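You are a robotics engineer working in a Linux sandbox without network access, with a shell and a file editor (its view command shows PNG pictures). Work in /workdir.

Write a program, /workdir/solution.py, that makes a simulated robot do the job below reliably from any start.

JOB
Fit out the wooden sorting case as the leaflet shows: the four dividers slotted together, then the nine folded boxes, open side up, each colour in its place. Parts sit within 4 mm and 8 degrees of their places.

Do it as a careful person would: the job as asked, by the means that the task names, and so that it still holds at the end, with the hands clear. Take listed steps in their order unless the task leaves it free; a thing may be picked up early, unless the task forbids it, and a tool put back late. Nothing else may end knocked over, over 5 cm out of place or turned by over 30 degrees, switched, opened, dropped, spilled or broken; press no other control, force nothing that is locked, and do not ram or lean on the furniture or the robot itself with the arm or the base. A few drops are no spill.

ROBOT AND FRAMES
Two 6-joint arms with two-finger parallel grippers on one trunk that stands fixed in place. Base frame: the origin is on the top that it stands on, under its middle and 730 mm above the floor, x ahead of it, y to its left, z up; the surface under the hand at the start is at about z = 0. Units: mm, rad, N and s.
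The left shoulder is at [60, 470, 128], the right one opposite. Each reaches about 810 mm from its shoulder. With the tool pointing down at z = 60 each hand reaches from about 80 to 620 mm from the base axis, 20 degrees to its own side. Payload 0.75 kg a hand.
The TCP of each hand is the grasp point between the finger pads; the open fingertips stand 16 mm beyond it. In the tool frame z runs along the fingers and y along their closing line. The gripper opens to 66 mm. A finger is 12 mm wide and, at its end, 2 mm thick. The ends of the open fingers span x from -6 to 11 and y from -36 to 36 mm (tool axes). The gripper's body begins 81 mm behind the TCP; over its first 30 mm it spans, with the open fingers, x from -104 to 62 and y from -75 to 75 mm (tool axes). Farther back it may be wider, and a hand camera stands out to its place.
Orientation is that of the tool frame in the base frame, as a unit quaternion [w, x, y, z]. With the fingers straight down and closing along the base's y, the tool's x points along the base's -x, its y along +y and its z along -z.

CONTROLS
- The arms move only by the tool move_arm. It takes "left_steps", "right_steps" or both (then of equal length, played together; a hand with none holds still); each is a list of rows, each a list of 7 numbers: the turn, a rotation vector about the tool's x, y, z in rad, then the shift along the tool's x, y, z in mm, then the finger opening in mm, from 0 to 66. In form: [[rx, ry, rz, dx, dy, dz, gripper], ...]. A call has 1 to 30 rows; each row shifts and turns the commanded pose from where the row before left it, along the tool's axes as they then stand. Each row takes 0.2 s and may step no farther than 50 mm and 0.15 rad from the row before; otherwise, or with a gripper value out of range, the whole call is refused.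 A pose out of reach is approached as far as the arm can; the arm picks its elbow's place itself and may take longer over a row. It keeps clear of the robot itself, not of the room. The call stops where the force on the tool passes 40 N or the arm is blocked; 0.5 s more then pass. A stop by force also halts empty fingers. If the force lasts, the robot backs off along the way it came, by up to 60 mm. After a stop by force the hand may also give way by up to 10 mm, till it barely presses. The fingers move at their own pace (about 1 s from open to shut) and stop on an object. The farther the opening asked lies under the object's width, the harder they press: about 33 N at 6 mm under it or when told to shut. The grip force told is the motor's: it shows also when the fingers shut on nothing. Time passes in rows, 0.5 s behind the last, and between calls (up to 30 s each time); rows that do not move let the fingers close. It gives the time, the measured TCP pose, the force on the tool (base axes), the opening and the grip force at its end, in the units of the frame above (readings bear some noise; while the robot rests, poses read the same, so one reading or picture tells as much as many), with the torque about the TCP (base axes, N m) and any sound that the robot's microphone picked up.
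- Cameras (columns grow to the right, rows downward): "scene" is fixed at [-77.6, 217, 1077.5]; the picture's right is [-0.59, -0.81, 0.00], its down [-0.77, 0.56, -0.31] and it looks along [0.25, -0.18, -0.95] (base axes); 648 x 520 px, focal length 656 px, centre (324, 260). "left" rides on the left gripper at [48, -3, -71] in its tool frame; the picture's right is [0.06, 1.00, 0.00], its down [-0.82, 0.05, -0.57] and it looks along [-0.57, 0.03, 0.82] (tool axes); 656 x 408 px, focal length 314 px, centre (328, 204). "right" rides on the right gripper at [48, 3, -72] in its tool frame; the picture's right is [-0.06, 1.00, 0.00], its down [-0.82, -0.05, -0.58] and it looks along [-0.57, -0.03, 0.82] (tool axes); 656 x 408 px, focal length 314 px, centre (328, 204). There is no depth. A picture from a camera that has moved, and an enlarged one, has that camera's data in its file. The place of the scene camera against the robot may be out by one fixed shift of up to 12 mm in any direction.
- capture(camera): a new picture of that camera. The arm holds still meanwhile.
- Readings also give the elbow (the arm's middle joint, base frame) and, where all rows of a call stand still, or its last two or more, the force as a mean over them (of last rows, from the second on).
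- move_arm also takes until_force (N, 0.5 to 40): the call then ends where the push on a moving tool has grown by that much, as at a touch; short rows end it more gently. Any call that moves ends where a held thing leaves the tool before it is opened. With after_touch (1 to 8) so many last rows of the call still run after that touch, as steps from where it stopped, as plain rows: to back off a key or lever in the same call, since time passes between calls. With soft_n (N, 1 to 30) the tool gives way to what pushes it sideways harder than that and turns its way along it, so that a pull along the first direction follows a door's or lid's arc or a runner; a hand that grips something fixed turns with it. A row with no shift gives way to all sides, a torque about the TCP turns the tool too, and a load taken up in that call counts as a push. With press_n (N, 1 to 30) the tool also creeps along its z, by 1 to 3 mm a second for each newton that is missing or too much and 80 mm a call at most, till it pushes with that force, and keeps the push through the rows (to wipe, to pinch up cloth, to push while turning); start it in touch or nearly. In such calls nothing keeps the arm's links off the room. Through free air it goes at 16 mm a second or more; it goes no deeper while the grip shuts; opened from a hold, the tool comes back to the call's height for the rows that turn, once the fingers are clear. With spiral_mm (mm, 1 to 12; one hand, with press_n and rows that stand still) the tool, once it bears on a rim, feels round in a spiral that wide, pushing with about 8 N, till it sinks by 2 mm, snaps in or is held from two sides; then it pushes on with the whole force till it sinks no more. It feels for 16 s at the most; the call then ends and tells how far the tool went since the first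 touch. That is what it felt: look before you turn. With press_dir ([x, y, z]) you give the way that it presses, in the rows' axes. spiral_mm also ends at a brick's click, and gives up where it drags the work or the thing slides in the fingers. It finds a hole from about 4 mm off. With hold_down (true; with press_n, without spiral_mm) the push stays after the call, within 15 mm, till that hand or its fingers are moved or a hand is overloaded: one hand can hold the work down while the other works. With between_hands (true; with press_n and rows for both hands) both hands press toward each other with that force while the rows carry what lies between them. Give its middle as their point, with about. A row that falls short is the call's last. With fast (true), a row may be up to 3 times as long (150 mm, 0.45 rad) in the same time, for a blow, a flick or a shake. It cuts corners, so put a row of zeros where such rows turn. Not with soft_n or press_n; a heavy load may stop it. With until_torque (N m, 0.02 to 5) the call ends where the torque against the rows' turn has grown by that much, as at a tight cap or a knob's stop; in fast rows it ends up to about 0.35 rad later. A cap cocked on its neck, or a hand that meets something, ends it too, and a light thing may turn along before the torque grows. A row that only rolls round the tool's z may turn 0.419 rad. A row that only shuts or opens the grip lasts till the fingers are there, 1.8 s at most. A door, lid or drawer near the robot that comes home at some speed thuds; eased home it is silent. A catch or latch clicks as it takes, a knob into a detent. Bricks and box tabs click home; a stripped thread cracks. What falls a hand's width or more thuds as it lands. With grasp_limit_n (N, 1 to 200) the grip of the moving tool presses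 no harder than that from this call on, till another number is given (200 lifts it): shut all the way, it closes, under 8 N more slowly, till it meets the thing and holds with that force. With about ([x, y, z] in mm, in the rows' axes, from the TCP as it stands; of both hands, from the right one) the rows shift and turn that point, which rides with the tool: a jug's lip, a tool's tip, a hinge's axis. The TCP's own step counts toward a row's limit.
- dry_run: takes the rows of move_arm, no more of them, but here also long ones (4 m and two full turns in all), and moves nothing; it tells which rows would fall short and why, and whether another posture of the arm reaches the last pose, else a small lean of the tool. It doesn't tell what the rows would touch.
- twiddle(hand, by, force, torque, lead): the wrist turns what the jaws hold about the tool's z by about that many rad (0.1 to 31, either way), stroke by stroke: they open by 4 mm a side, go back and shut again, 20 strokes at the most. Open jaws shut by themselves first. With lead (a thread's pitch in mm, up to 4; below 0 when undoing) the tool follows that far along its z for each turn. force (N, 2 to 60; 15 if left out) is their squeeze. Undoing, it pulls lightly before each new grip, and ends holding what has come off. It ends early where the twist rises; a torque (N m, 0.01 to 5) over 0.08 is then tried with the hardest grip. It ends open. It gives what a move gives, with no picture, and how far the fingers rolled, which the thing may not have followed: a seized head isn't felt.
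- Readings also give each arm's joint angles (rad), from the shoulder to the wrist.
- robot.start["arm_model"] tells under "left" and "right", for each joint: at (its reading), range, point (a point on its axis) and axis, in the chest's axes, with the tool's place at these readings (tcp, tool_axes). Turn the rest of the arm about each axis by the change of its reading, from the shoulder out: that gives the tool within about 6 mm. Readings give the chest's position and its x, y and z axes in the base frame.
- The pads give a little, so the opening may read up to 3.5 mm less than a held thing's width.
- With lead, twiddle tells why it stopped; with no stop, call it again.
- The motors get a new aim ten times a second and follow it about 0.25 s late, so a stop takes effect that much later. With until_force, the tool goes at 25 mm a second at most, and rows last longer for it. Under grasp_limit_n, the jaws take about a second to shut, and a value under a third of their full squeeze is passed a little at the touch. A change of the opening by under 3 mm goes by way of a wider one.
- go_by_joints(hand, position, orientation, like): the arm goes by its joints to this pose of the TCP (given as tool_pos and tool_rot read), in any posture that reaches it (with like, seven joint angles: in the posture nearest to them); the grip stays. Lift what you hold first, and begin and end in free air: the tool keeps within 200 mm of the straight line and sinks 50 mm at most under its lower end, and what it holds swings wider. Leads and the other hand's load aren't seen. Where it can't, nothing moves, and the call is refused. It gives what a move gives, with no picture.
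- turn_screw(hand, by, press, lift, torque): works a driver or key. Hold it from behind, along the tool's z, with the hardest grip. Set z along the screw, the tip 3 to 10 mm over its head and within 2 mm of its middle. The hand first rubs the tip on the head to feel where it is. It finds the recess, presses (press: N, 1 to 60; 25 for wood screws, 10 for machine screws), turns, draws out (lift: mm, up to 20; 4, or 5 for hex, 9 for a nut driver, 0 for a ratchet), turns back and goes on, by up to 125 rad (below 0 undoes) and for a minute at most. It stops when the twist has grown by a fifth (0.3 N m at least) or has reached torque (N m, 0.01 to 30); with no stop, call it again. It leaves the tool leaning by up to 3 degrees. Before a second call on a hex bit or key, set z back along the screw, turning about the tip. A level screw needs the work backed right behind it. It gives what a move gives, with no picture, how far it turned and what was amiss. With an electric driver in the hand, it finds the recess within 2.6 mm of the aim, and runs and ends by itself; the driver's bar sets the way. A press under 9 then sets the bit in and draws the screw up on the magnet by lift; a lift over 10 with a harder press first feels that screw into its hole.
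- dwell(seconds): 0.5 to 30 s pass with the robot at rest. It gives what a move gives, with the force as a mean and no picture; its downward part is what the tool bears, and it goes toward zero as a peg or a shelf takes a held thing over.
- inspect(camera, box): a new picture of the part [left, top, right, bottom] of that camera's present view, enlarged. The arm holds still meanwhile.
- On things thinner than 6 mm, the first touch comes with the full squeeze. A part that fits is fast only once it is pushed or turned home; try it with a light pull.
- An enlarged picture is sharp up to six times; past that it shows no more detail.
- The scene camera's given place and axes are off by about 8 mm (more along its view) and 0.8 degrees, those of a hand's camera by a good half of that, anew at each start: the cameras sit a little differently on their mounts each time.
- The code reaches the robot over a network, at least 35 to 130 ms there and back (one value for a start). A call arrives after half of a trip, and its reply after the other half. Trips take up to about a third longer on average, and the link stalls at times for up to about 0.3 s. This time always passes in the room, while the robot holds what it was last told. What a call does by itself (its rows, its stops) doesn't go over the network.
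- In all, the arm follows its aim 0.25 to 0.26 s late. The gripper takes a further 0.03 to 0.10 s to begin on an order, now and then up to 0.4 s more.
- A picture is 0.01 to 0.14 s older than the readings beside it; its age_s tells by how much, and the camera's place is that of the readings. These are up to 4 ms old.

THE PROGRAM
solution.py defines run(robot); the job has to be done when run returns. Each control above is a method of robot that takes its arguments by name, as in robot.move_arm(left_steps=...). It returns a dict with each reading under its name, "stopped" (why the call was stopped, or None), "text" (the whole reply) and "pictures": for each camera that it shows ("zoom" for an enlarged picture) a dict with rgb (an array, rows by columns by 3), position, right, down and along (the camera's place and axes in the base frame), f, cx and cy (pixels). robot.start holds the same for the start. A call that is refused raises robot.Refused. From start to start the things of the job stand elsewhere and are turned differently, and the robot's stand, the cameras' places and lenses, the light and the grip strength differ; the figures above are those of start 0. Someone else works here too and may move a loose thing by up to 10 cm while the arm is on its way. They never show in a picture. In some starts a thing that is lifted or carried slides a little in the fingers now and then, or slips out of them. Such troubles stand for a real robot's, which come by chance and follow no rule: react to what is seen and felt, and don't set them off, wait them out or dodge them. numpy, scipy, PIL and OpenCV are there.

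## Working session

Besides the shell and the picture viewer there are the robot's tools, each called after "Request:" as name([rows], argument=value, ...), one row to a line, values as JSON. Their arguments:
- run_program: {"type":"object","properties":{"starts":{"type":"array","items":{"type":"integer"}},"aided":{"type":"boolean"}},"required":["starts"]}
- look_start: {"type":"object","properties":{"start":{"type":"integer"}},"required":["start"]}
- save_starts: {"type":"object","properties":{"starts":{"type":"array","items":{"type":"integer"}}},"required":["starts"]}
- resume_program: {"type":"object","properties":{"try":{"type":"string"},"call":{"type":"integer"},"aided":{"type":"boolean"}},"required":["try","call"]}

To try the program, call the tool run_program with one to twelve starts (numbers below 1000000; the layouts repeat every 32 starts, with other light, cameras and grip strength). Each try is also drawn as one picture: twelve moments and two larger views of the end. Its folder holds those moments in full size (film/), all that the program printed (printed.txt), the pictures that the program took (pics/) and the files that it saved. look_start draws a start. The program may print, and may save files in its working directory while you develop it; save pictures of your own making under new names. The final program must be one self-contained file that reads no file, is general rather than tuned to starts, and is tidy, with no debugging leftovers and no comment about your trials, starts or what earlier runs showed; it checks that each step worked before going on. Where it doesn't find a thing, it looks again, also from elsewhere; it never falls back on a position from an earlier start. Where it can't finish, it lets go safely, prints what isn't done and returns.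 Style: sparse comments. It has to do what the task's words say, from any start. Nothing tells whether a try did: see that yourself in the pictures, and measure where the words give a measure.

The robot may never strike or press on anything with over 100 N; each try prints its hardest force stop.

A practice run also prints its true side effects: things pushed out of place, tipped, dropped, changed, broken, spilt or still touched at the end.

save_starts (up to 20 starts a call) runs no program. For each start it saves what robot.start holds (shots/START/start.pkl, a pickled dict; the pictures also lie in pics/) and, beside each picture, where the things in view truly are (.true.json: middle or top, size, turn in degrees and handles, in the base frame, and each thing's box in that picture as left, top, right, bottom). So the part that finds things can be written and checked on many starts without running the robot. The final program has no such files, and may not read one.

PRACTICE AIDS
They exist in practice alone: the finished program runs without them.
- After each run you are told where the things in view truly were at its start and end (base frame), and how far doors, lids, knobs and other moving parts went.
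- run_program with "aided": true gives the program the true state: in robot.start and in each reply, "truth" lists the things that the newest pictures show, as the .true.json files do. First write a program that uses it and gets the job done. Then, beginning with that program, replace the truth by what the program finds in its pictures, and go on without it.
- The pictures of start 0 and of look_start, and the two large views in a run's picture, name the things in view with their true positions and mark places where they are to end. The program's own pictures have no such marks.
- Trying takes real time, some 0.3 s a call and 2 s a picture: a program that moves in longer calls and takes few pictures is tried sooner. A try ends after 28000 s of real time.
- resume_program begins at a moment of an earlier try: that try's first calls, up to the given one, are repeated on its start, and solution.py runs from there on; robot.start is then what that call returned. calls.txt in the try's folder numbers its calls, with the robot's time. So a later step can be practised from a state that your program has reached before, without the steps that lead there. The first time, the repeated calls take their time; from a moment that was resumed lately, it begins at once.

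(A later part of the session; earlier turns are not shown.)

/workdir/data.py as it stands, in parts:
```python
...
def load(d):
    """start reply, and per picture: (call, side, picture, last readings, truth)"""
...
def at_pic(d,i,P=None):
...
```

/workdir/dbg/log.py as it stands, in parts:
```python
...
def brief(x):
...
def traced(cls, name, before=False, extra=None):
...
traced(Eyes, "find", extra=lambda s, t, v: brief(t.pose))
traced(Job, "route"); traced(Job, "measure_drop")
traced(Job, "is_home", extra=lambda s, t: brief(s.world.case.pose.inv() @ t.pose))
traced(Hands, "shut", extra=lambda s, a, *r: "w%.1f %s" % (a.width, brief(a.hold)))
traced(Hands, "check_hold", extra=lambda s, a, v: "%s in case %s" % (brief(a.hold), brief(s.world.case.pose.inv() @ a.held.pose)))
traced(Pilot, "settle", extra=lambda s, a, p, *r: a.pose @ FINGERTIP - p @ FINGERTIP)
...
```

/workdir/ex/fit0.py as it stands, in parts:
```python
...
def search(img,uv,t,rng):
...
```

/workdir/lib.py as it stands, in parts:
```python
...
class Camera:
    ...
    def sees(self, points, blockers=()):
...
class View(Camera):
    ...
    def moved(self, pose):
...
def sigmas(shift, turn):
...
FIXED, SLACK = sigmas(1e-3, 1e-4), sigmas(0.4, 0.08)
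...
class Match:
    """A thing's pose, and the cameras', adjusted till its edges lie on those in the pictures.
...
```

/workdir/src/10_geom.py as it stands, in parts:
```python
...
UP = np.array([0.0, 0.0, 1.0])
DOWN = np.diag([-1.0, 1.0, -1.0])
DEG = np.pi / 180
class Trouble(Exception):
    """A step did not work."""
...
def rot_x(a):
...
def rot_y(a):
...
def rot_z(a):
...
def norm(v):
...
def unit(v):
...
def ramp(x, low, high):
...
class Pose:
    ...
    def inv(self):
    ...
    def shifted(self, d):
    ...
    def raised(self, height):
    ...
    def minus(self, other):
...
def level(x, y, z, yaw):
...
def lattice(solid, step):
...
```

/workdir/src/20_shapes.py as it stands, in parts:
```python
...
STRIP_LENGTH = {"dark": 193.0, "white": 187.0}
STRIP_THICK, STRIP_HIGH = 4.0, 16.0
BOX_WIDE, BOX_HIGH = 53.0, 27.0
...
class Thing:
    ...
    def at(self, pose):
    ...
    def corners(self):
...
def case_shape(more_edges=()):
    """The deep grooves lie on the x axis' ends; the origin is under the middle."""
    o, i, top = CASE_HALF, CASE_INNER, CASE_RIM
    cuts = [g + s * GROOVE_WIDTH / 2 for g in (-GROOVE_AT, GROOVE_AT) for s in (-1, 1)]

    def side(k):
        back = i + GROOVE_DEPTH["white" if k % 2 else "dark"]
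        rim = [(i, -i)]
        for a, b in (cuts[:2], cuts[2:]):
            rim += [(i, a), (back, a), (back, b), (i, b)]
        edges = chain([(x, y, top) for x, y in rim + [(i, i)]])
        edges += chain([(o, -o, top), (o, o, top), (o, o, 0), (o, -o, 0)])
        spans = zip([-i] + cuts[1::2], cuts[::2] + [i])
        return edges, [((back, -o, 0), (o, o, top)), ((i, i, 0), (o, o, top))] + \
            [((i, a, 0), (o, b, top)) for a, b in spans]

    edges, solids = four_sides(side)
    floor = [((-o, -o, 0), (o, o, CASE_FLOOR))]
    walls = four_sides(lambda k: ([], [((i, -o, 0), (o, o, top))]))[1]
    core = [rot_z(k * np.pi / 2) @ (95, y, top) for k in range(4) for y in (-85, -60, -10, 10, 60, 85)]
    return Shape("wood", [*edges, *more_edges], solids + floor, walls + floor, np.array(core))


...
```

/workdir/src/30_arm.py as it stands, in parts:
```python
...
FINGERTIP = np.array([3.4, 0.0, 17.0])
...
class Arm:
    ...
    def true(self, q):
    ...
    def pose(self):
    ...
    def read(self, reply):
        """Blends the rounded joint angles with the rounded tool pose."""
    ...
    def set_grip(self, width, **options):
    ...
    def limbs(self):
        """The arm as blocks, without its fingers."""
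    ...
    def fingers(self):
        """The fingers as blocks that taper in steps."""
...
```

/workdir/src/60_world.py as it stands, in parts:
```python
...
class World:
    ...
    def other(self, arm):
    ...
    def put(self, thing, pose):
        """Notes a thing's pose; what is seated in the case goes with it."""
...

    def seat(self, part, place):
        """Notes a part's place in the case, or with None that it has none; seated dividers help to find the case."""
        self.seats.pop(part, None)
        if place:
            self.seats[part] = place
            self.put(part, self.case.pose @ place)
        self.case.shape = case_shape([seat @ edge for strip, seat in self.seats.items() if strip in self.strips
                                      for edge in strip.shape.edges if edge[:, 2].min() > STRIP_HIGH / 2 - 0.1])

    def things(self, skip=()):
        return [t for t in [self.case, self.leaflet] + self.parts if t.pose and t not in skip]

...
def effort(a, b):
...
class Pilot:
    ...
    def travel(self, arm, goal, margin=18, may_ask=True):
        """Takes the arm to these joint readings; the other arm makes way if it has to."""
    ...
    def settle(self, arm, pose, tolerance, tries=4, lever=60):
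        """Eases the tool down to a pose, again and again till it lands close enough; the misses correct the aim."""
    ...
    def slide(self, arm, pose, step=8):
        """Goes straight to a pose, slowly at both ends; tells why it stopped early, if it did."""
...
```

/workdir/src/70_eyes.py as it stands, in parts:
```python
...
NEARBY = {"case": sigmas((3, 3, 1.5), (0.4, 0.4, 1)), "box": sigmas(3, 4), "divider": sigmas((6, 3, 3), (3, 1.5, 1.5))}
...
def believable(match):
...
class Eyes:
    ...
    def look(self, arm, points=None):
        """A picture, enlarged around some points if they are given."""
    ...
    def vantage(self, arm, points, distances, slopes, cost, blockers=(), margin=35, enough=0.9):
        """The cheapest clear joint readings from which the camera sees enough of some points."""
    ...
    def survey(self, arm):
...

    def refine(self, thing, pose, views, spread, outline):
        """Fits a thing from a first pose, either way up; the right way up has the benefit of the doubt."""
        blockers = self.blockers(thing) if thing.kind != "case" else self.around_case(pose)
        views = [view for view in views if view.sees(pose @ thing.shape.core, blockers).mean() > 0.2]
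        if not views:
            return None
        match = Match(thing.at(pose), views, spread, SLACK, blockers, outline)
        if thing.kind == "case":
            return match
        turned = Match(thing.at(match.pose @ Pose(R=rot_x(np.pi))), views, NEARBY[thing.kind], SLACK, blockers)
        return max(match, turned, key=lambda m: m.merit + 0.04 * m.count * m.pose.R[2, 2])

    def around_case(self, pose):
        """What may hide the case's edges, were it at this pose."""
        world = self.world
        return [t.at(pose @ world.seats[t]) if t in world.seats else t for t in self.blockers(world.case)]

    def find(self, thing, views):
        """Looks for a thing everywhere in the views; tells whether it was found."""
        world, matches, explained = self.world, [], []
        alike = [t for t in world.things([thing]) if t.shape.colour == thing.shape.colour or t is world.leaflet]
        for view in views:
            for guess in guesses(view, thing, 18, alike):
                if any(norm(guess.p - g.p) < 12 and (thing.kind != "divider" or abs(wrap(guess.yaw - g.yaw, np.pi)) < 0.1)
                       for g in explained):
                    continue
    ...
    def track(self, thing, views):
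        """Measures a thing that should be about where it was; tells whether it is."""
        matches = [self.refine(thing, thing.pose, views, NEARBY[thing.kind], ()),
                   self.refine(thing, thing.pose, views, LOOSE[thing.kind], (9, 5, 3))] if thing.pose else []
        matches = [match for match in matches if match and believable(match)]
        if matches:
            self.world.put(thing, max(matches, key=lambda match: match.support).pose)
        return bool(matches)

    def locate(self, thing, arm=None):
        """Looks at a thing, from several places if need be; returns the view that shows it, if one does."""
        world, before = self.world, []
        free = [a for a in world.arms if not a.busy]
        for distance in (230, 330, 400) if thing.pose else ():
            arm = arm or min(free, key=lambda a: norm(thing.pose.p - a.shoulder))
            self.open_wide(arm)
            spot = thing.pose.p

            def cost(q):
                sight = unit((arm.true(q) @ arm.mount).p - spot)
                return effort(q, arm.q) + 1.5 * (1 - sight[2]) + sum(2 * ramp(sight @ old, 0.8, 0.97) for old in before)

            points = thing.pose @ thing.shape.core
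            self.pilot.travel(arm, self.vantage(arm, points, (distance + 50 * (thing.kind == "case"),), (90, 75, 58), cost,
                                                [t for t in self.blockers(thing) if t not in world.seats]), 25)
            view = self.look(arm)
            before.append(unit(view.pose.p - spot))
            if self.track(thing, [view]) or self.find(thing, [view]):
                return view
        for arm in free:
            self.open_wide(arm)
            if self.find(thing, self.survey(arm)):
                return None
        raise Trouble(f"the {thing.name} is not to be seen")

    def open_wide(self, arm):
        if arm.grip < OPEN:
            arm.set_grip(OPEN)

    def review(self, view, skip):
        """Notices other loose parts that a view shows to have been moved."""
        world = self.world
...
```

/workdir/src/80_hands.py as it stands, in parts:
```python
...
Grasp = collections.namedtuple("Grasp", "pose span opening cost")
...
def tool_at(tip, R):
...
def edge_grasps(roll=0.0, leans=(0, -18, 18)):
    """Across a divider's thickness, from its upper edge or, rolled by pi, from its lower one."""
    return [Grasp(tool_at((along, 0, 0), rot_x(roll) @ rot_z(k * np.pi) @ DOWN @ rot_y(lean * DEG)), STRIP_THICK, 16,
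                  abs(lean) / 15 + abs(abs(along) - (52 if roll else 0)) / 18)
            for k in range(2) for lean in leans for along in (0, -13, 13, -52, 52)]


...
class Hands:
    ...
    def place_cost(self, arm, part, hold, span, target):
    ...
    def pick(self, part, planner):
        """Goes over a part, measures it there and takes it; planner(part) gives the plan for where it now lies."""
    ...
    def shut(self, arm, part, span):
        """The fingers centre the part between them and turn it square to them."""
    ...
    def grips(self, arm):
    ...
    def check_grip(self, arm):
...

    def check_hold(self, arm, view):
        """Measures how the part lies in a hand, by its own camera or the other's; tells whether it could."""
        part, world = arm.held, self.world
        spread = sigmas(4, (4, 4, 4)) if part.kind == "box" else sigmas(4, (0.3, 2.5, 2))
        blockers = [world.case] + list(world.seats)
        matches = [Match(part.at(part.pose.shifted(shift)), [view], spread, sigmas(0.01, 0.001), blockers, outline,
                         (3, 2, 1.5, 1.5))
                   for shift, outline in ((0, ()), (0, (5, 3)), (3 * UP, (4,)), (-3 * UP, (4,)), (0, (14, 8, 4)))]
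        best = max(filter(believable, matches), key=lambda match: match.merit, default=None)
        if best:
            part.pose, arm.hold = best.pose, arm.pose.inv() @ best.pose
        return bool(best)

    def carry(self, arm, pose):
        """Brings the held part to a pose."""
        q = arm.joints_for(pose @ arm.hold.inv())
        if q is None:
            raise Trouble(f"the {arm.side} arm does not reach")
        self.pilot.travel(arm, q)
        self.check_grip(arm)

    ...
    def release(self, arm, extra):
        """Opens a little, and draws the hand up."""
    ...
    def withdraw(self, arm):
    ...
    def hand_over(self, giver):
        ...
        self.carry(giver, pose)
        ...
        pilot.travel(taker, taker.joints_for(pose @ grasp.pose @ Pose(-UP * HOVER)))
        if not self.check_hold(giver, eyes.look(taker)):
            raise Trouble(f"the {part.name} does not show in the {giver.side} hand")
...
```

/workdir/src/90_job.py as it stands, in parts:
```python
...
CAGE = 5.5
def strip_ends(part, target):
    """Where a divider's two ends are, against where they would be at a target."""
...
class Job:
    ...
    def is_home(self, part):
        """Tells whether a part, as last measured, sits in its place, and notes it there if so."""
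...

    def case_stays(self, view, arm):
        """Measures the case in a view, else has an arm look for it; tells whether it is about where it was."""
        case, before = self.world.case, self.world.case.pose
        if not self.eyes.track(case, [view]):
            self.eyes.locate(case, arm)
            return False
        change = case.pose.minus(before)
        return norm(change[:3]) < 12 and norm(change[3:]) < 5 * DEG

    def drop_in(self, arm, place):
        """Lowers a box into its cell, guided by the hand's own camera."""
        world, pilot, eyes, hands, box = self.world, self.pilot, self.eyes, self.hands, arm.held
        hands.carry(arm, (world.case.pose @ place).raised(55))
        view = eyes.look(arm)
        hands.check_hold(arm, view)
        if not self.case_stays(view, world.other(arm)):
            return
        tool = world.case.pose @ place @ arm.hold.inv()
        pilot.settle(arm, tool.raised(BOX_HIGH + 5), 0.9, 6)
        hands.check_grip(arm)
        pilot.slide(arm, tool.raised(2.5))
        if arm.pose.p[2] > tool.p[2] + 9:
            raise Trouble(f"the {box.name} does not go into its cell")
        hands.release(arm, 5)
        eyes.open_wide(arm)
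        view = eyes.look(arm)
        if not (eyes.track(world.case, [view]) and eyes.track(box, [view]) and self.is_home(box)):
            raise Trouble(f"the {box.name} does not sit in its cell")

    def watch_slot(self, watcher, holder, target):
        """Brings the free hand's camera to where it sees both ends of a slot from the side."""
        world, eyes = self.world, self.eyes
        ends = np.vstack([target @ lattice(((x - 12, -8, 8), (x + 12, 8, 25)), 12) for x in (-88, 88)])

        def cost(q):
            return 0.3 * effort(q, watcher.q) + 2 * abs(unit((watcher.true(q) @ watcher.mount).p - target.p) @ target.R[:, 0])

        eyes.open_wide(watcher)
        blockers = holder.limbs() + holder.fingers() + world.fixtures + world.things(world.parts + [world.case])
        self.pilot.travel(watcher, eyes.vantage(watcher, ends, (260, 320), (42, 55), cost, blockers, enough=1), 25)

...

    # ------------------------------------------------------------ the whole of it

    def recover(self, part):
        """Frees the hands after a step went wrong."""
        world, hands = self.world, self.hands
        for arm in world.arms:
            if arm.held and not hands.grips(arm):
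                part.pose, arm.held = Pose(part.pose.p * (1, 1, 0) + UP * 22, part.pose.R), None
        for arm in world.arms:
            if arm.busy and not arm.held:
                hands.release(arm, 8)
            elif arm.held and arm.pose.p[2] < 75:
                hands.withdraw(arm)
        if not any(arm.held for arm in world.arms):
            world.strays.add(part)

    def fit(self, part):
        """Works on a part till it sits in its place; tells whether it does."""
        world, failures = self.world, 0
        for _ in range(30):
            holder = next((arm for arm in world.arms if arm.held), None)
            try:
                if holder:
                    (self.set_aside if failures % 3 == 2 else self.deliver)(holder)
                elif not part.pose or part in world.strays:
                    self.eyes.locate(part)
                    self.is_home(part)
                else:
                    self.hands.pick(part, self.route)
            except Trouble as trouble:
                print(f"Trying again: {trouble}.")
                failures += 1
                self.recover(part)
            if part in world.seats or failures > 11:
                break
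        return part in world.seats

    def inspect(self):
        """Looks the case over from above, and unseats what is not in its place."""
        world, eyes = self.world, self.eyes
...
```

View /workdir/o.png

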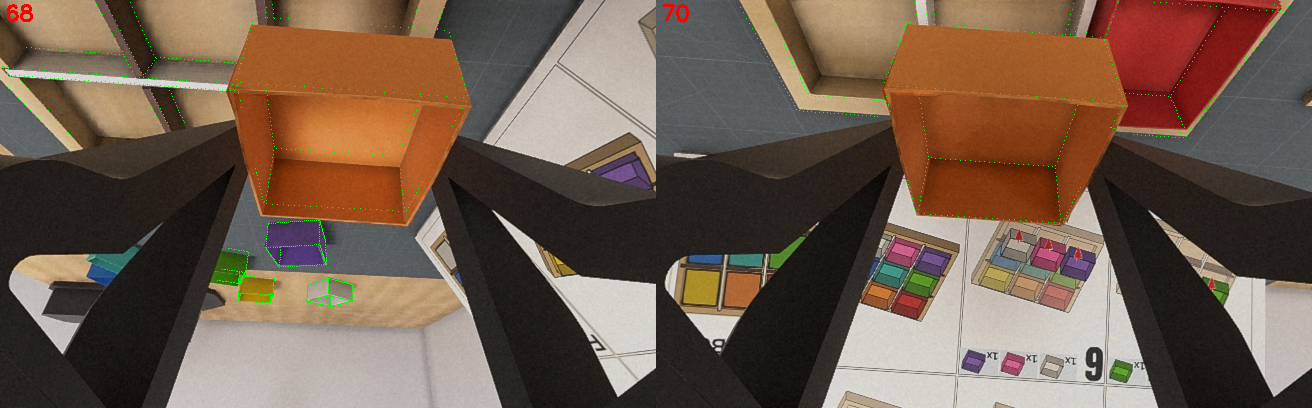

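```bash
cd /workdir && python - <<'E'
def sub(p, a, b, n=1):
    s=open(p).read(); assert a in s, (p, a); open(p,'w').write(s.replace(a,b))
def between(p, a, b, new):
    s=open(p).read(); i=s.index(a); j=s.index(b,i); open(p,'w').write(s[:i]+new+s[j:])

sub('src/20_shapes.py','walls + floor, np.array(core))','walls + floor, np.array(core),\n                 0.3 if more_edges else 0.0)')
between('src/60_world.py','    def seat(self','    def things(','''    def seat(self, part, place):
        """Notes a part's place in the case, or with None that it has none; the whole grid helps to find the case."""
        self.seats.pop(part, None)
        if place:
            self.seats[part] = place
            self.put(part, self.case.pose @ place)
        grid = self.strips if all(strip in self.seats for strip in self.strips) else []
        self.case.shape = case_shape([self.seats[strip] @ edge for strip in grid for edge in strip.shape.edges
                                      if edge[:, 2].min() > STRIP_HIGH / 2 - 0.1])

''')
p='src/70_eyes.py'
between(p,'    def refine(self','    def around_case','''    def refine(self, thing, pose, views, spread, outline):
        """Fits a thing from a first pose, either way up; the right way up has the benefit of the doubt."""
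        blockers = self.blockers(thing) if thing.kind != "case" else self.around_case(pose)
        least = 0.03 if thing.kind == "case" else 0.2
        views = [view for view in views if view.sees(pose @ thing.shape.core, blockers).mean() > least]
        if not views:
            return None
        firm = np.ones(6)
        if thing.kind == "divider" and abs(pose.R[2, 2]) > 0.75:
            firm[3] = 0.002
        match = Match(thing.at(pose), views, spread * firm, SLACK, blockers, outline)
        if thing.kind == "case":
            return match
        turned = Match(thing.at(match.pose @ Pose(R=rot_x(np.pi))), views, NEARBY[thing.kind] * firm, SLACK, blockers)
        favour = 0.04 if thing.kind == "box" else 0.08
        return max(match, turned, key=lambda m: m.merit + favour * m.count * m.pose.R[2, 2])

    def align(self, view):
        """The view, moved till it shows the case where that is known to be; None if the case is not there."""
        case = self.world.case
        match = max((Match(case, [view], FIXED, sigmas(3, 0.4), self.blockers(case), edges=first + (3, 2, 1.5))
                     for first in ((), (9, 5))), key=lambda m: m.merit)
        return match.views[0] if believable(match) else None

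''')
sub(p,'max(matches, key=lambda match: match.support).pose)','max(matches, key=lambda match: match.merit - match.strain / 2).pose)')
between(p,'    def locate(self','    def open_wide','''    def locate(self, thing, arm=None):
        """Looks at a thing, from several places if need be; returns the view that shows it, if one does."""
        world, before = self.world, []
        free = [a for a in world.arms if not a.busy]
        blockers = [t for t in self.blockers(thing) if t not in world.seats] + \\
            [t for a in world.arms if a.busy for t in a.limbs()]
        for distance in (230, 320, 390) if thing.pose else ():
            arm = arm or min(free, key=lambda a: norm(thing.pose.p - a.shoulder))
            self.open_wide(arm)
            spot = thing.pose.p

            def cost(q):
                sight = unit((arm.true(q) @ arm.mount).p - spot)
                return effort(q, arm.q) + 2.5 * (1 - sight[2]) + sum(2 * ramp(sight @ old, 0.8, 0.97) for old in before)

            try:
                self.pilot.travel(arm, self.vantage(arm, thing.pose @ thing.shape.core,
                                                    (distance + 50 * (thing.kind == "case"),), (90, 75, 58, 44), cost,
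                                                    blockers), 25)
            except Trouble:
                continue
            view = self.look(arm)
            before.append(unit(view.pose.p - spot))
            if self.track(thing, [view]) or self.find(thing, [view]):
                return view
        for arm in free:
            self.open_wide(arm)
            if self.find(thing, self.survey(arm)):
                return None
        raise Trouble(f"the {thing.name} is not to be seen")

''')
p='src/80_hands.py'
sub(p,'''    return [Grasp(tool_at((along, 0, 0), rot_x(roll) @ rot_z(k * np.pi) @ DOWN @ rot_y(lean * DEG)), STRIP_THICK, 16,
                  abs(lean) / 15 + abs(abs(along) - (52 if roll else 0)) / 18)''','''    return [Grasp(Pose(R=rot_x(roll)) @ tool_at((along, 0, abs(lean) / 10 - 3.5), rot_z(k * np.pi) @ DOWN @ rot_y(lean * DEG)),
                  STRIP_THICK, 16, abs(lean) / 15 + abs(abs(along) - (52 if roll else 0)) / 18)''')
between(p,'    def check_hold(self','    def carry(','''    def check_hold(self, arm, views):
        """Measures how the part lies in a hand, which it may have slid or swung in; tells whether it could."""
        part = arm.held
        spread = sigmas(4, 4) if part.kind == "box" else sigmas(4, (0.005, 3, 2))
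        near = [(Pose(), ()), (Pose(), (5, 3)), (Pose(3 * UP), (4,)), (Pose(-3 * UP), (4,)), (Pose(), (14, 8, 4))]
        swung = [(Pose(FINGERTIP, rot_y(angle * DEG)) @ Pose(-FINGERTIP), (14, 8, 4))
                 for angle in (-7, 7, -15, 15, -24, 24, -35, 35)]
        for starts in (near, swung):
            matches = [Match(part.at(arm.pose @ slip @ arm.hold), views, spread, sigmas(0.1, 0.01),
                             [self.world.case, *self.world.seats], outline, (3, 2, 1.5, 1.5)) for slip, outline in starts]
            best = max(filter(believable, matches), key=lambda match: match.merit, default=None)
            if best:
                part.pose, arm.hold = best.pose, arm.pose.inv() @ best.pose
                return True
        return False

''')
sub(p,'self.check_hold(giver, eyes.look(taker))','self.check_hold(giver, [eyes.look(taker)])')
p='src/90_job.py'
between(p,'    def case_stays(self','    # ------------------------------------------------------------ the whole','''    def case_stays(self, view, arm):
        """Measures the case in a view, else has an arm look for it; tells whether it is about where it was."""
        case, before = self.world.case, self.world.case.pose
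        if not self.eyes.track(case, [view]):
            self.eyes.locate(case, arm)
        change = case.pose.minus(before)
        return norm(change[:3]) < 10 and norm(change[3:]) < 4 * DEG

    def drop_in(self, arm, place):
        """Lowers a box into its cell, guided by the hand's own camera."""
        world, pilot, eyes, hands, box = self.world, self.pilot, self.eyes, self.hands, arm.held
        hands.carry(arm, (world.case.pose @ place).raised(55))
        view = eyes.look(arm)
        hands.check_hold(arm, [view])
        if not self.case_stays(view, world.other(arm)):
            return
        tool = world.case.pose @ place @ arm.hold.inv()
        pilot.settle(arm, tool.raised(BOX_HIGH + 5), 0.9, 6)
        hands.check_grip(arm)
        pilot.slide(arm, tool.raised(2.5))
        if arm.pose.p[2] > tool.p[2] + 9:
            raise Trouble(f"the {box.name} does not go into its cell")
        hands.release(arm, 5)
        eyes.open_wide(arm)
        view = eyes.look(arm)
        if not (eyes.track(world.case, [view]) and eyes.track(box, [view]) and self.is_home(box)):
            raise Trouble(f"the {box.name} is not seen to sit in its cell")

    def watch_slot(self, holder, target, earlier=None):
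        """Brings the free hand's camera to where it sees both ends of a slot: from the side, or across an earlier view."""
        world, eyes, watcher = self.world, self.eyes, self.world.other(holder)
        ends = np.vstack([target @ lattice(((x - 10, -5, 8), (x + 10, 5, 27)), 10) for x in (-90, 90)])
        down = (target.raised(19) @ holder.hold.inv()) @ holder.pose.inv()
        blockers = [t.at(down @ t.pose) for t in holder.limbs() + holder.fingers()] + world.fixtures

        def angle(camera):
            _, y, z = target.inv() @ camera.p
            return np.arctan2(z, y)

        def cost(q):
            across = np.sin(angle(watcher.true(q) @ watcher.mount) - (angle(earlier.pose) if earlier else np.pi / 2))
            return 0.3 * effort(q, watcher.q) - (5 if earlier else 2.5) * abs(across)

        eyes.open_wide(watcher)
        self.pilot.travel(watcher, eyes.vantage(watcher, ends, (250, 320), (33, 44, 56), cost, blockers, enough=1), 25)

    def close_up(self, holder):
        """The free hand's enlarged view of the case, placed by it."""
        case, watcher = self.world.case, self.world.other(holder)
        view = self.eyes.align(self.eyes.look(watcher, np.vstack([case.corners(), case.corners() + 22 * UP])))
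        if not view:
            raise Trouble("the case has moved")
        return view

    def slot_in(self, arm, place):
        """Lines a divider up over its grooves, as seen from two sides by the other hand, and lets it slide in."""
        world, pilot, hands, strip, watcher = self.world, self.pilot, self.hands, arm.held, self.world.other(arm)

        def measure(*views):
            hands.check_grip(arm)
            if not hands.check_hold(arm, views):
                raise Trouble(f"the {strip.name} does not show in the {arm.side} hand")

        hands.carry(arm, (world.case.pose @ place).raised(55))
        self.watch_slot(arm, world.case.pose @ place)
        view = self.eyes.look(watcher)
        if not self.case_stays(view, watcher):
            return
        measure(self.eyes.look(watcher, strip.corners()))
        target = world.case.pose @ place
        if hands.place_cost(arm, strip, arm.hold, arm.span, target) == np.inf:
            return
        pilot.settle(arm, target.raised(27) @ arm.hold.inv(), 1.5, 4, 96)
        first, then = self.close_up(arm), arm.pose
        self.watch_slot(arm, target, first)
        for attempt in range(6):
            if attempt:
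                pilot.settle(arm, target.raised(19) @ arm.hold.inv(), 0.4, 10, 96)
            measure(first.moved(arm.pose @ then.inv() @ first.pose), self.close_up(arm))
            ends = strip_ends(strip, target.raised(19))
            if np.all(np.abs(ends) < (0.4, 0.5, 2)):
                break
        arm.held = None
        arm.set_grip(CAGE)
        self.coax(arm, strip, target)

    def measure_drop(self, arm, strip, target):
        """Finds how far each end of a loosened divider has gone down."""
        view, length = self.close_up(arm), STRIP_LENGTH[strip.shape.colour]
        poses = [target @ Pose((0, 0, (a + b) / 2), rot_y((a - b) / length))
                 for a, b in itertools.product((0, 5, 10, STRIP_HIGH), repeat=2)]
        best = max((Match(strip.at(pose), [view], sigmas((1, 0.4, 0.2), (1, 0.1, 0.3)), sigmas(0.01, 0.001),
                          [self.world.case, *self.world.seats], edges=(5, 3, 2, 1.5)) for pose in poses),
                   key=lambda match: match.merit - match.strain / 2)
        if not believable(best):
            raise Trouble(f"the {strip.name} does not show over its grooves")
        strip.pose = best.pose
        return strip_ends(strip, target)

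    def coax(self, arm, strip, target):
        """Helps a divider down that hangs in its grooves; if it stays up, takes it again."""
        pilot, hands = self.pilot, self.hands
        for sway in (0, 2, -2, 0, 2.8, -2.8, None):
            heights = self.measure_drop(arm, strip, target)[:, 2]
            if self.is_home(strip):
                return hands.release(arm, 5)
            if heights.min() > 13:
                break
            tool = target.raised(heights.mean() + 1) @ arm.hold.inv()
            if sway:
                pilot.slide(arm, tool.shifted(target.R[:, 1] * sway), 1.2)
                continue
            arm.set_grip(11)
            pilot.slide(arm, tool, 4)
            if sway is None:
                break
            arm.set_grip(0)
            low_end = target.R[:, 0] * np.sign(heights[0] - heights[1])
            pilot.slide(arm, tool.shifted(2.2 * low_end if heights.max() > 13 else -UP * heights.mean()), 1.2)
            arm.set_grip(CAGE)
        hands.shut(arm, strip, STRIP_THICK)
        hands.withdraw(arm)

''')
between(p,'    def recover(self','    def inspect(','''    def recover(self, part):
        """Frees the hands after a step went wrong."""
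        world, hands = self.world, self.hands
        for arm in world.arms:
            if arm.held and not hands.grips(arm):
                part.pose, arm.held = Pose(part.pose.p * (1, 1, 0) + UP * 22, part.pose.R), None
        for arm in world.arms:
            if arm.busy and not arm.held:
                hands.release(arm, 8)
            elif arm.held and arm.pose.p[2] < 110:
                hands.withdraw(arm)
        if not any(arm.held for arm in world.arms):
            world.strays.add(part)

    def fit(self, part):
        """Works on a part till it sits in its place; tells whether it does."""
        world, failures, in_a_row = self.world, 0, 0
        for _ in range(40):
            holder = next((arm for arm in world.arms if arm.held), None)
            try:
                if holder:
                    (self.set_aside if in_a_row % 3 == 2 else self.deliver)(holder)
                elif not part.pose or part in world.strays:
                    self.eyes.locate(part)
                    self.is_home(part)
                else:
                    self.hands.pick(part, self.route)
                in_a_row = 0
            except Trouble as trouble:
                print(f"Trying again: {trouble}.")
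                failures, in_a_row = failures + 1, in_a_row + 1
                self.recover(part)
            if part in world.seats or failures > 11:
                break
        return part in world.seats

''')
sub('dbg/log.py','traced(Job, "route");','traced(Job, "watch_slot", extra=lambda s, h, t, *e: t.inv() @ (s.world.other(h).pose @ s.world.other(h).mount).p); traced(Job, "route");')
sub('dbg/log.py','brief(s.world.case.pose.inv() @ a.held.pose)))','brief(s.world.case.pose.inv() @ a.held.pose)))')
E
python build.py dbg/log.py && python -c "import solution" && cat > ex/strips.py <<'E'
import sys; sys.path.insert(0,'.')
from data import *
import re
for d in sys.argv[1:]:
    P=load(d)[1]
    for l in open(d+'/trace.txt'):
        m=re.search(r' p(\d+) cpu\d+ track (\w+) divider \. -> (\w+) (\(.*\))',l)
        if m:
            i=int(m[1]);j,v=at_pic(d,i,P);w=j.world
            xy=np.array(m[4][1:].split()[:2],float)
            s=min((t for t in w.strips if t.name.startswith(m[2])),key=lambda t:norm(t.pose.p[:2]-xy))
            g=level(*s.pose.p,s.pose.yaw); s.pose=g@Pose(R=rot_x(0 if abs(s.pose.R[2,2])>.75 else np.pi/2))
            ok=j.eyes.track(s,[v]);mm=Match(s,[v],FIXED,SLACK,j.eyes.blockers(s))
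            print(d[-7:],i,m[2],m[3],m[4],'|',ok,s.pose.p,'t%.0f'%(np.arccos(s.pose.R[2,2])/DEG),'%.2f'%mm.support)
E
python ex/strips.py runs/015_start{0,5} | cut -c1-130
```

```text
_start0 17 dark True (413.5 220.5 15.7 y91.7 t1) | True [413.77 220.16  13.58] t1 0.85
_start0 18 dark True (412.6 221.1 16.4 y91.8 t2) | True [411.98 221.37  13.98] t1 0.64
_start0 24 dark True (87.4 161.8 6.8 y84.4 t1) | True [ 87.42 161.82   6.76] t1 0.86
_start0 25 dark True (87.7 161.6 6.5 y84.7 t1) | True [ 87.86 161.82   5.76] t1 0.78
_start0 34 dark True (251.9 84.1 36.6 y92.0 t8) | False [251.66  83.3   36.58] t0 0.35
_start0 35 dark True (251.7 83.9 36.8 y92.0 t8) | False [251.91  84.12  36.6 ] t0 0.33
_start0 36 dark False (251.7 83.9 36.8 y92.0 t8) | False [251.72  83.88  36.79] t0 0.26
_start0 37 dark True (247.9 69.1 29.5 y91.9 t91) | True [247.81  71.25  31.  ] t89 0.80
_start0 38 dark True (247.5 83.3 31.5 y91.9 t90) | True [247.5   82.47  32.5 ] t90 0.81
_start0 45 white True (297.5 342.6 22.7 y63.7 t173) | True [299.03 344.03  19.69] t0 0.89
_start0 46 white True (297.7 344.2 17.2 y63.5 t8) | True [299.22 344.48  16.44] t1 0.90
_start0 47 white True (298.3 344.1 18.8 y63.5 t174) | True [301.56 347.66  20.29] t1 0.81
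_start0 48 white True (297.2 341.7 19.8 y63.6 t8) | True [299.52 344.29  17.09] t0 0.88
_start0 49 white True (296.9 341.5 19.4 y63.3 t7) | True [303.83 352.26  20.76] t175 0.72
_start0 57 white True (236.3 317.7 13.2 y89.7 t18) | True [239.81 316.71  16.36] t1 0.88
_start0 58 white True (233.6 318.4 6.2 y88.2 t20) | True [238.11 333.98  11.81] t7 0.76
_start5 18 dark True (351.6 241.3 15.3 y71.8 t2) | True [351.9  241.43  13.36] t1 0.74
_start5 19 dark True (351.4 241.0 14.8 y71.7 t3) | True [350.93 240.38   6.78] t1 0.64
_start5 25 dark True (189.8 273.5 15.3 y34.2 t2) | True [187.32 275.29   9.46] t2 0.83
_start5 26 dark True (190.7 273.7 14.6 y34.1 t1) | True [185.08 269.5    6.66] t2 0.80
_start5 33 white True (459.0 303.2 21.7 y76.5 t171) | True [459.6  302.04  20.74] t1 0.79
_start5 34 white True (458.7 303.4 20.2 y76.5 t9) | True [458.83 301.36  17.18] t2 0.85
_start5 35 white True (458.6 303.0 19.9 y75.8 t8) | True [460.76 306.46  20.15] t0 0.83
_start5 41 white True (288.3 217.2 17.4 y90.7 t1) | True [288.53 217.33  15.96] t0 0.87
_start5 42 white True (288.6 216.3 18.0 y90.6 t1) | True [288.86 209.36  26.71] t2 0.85
```

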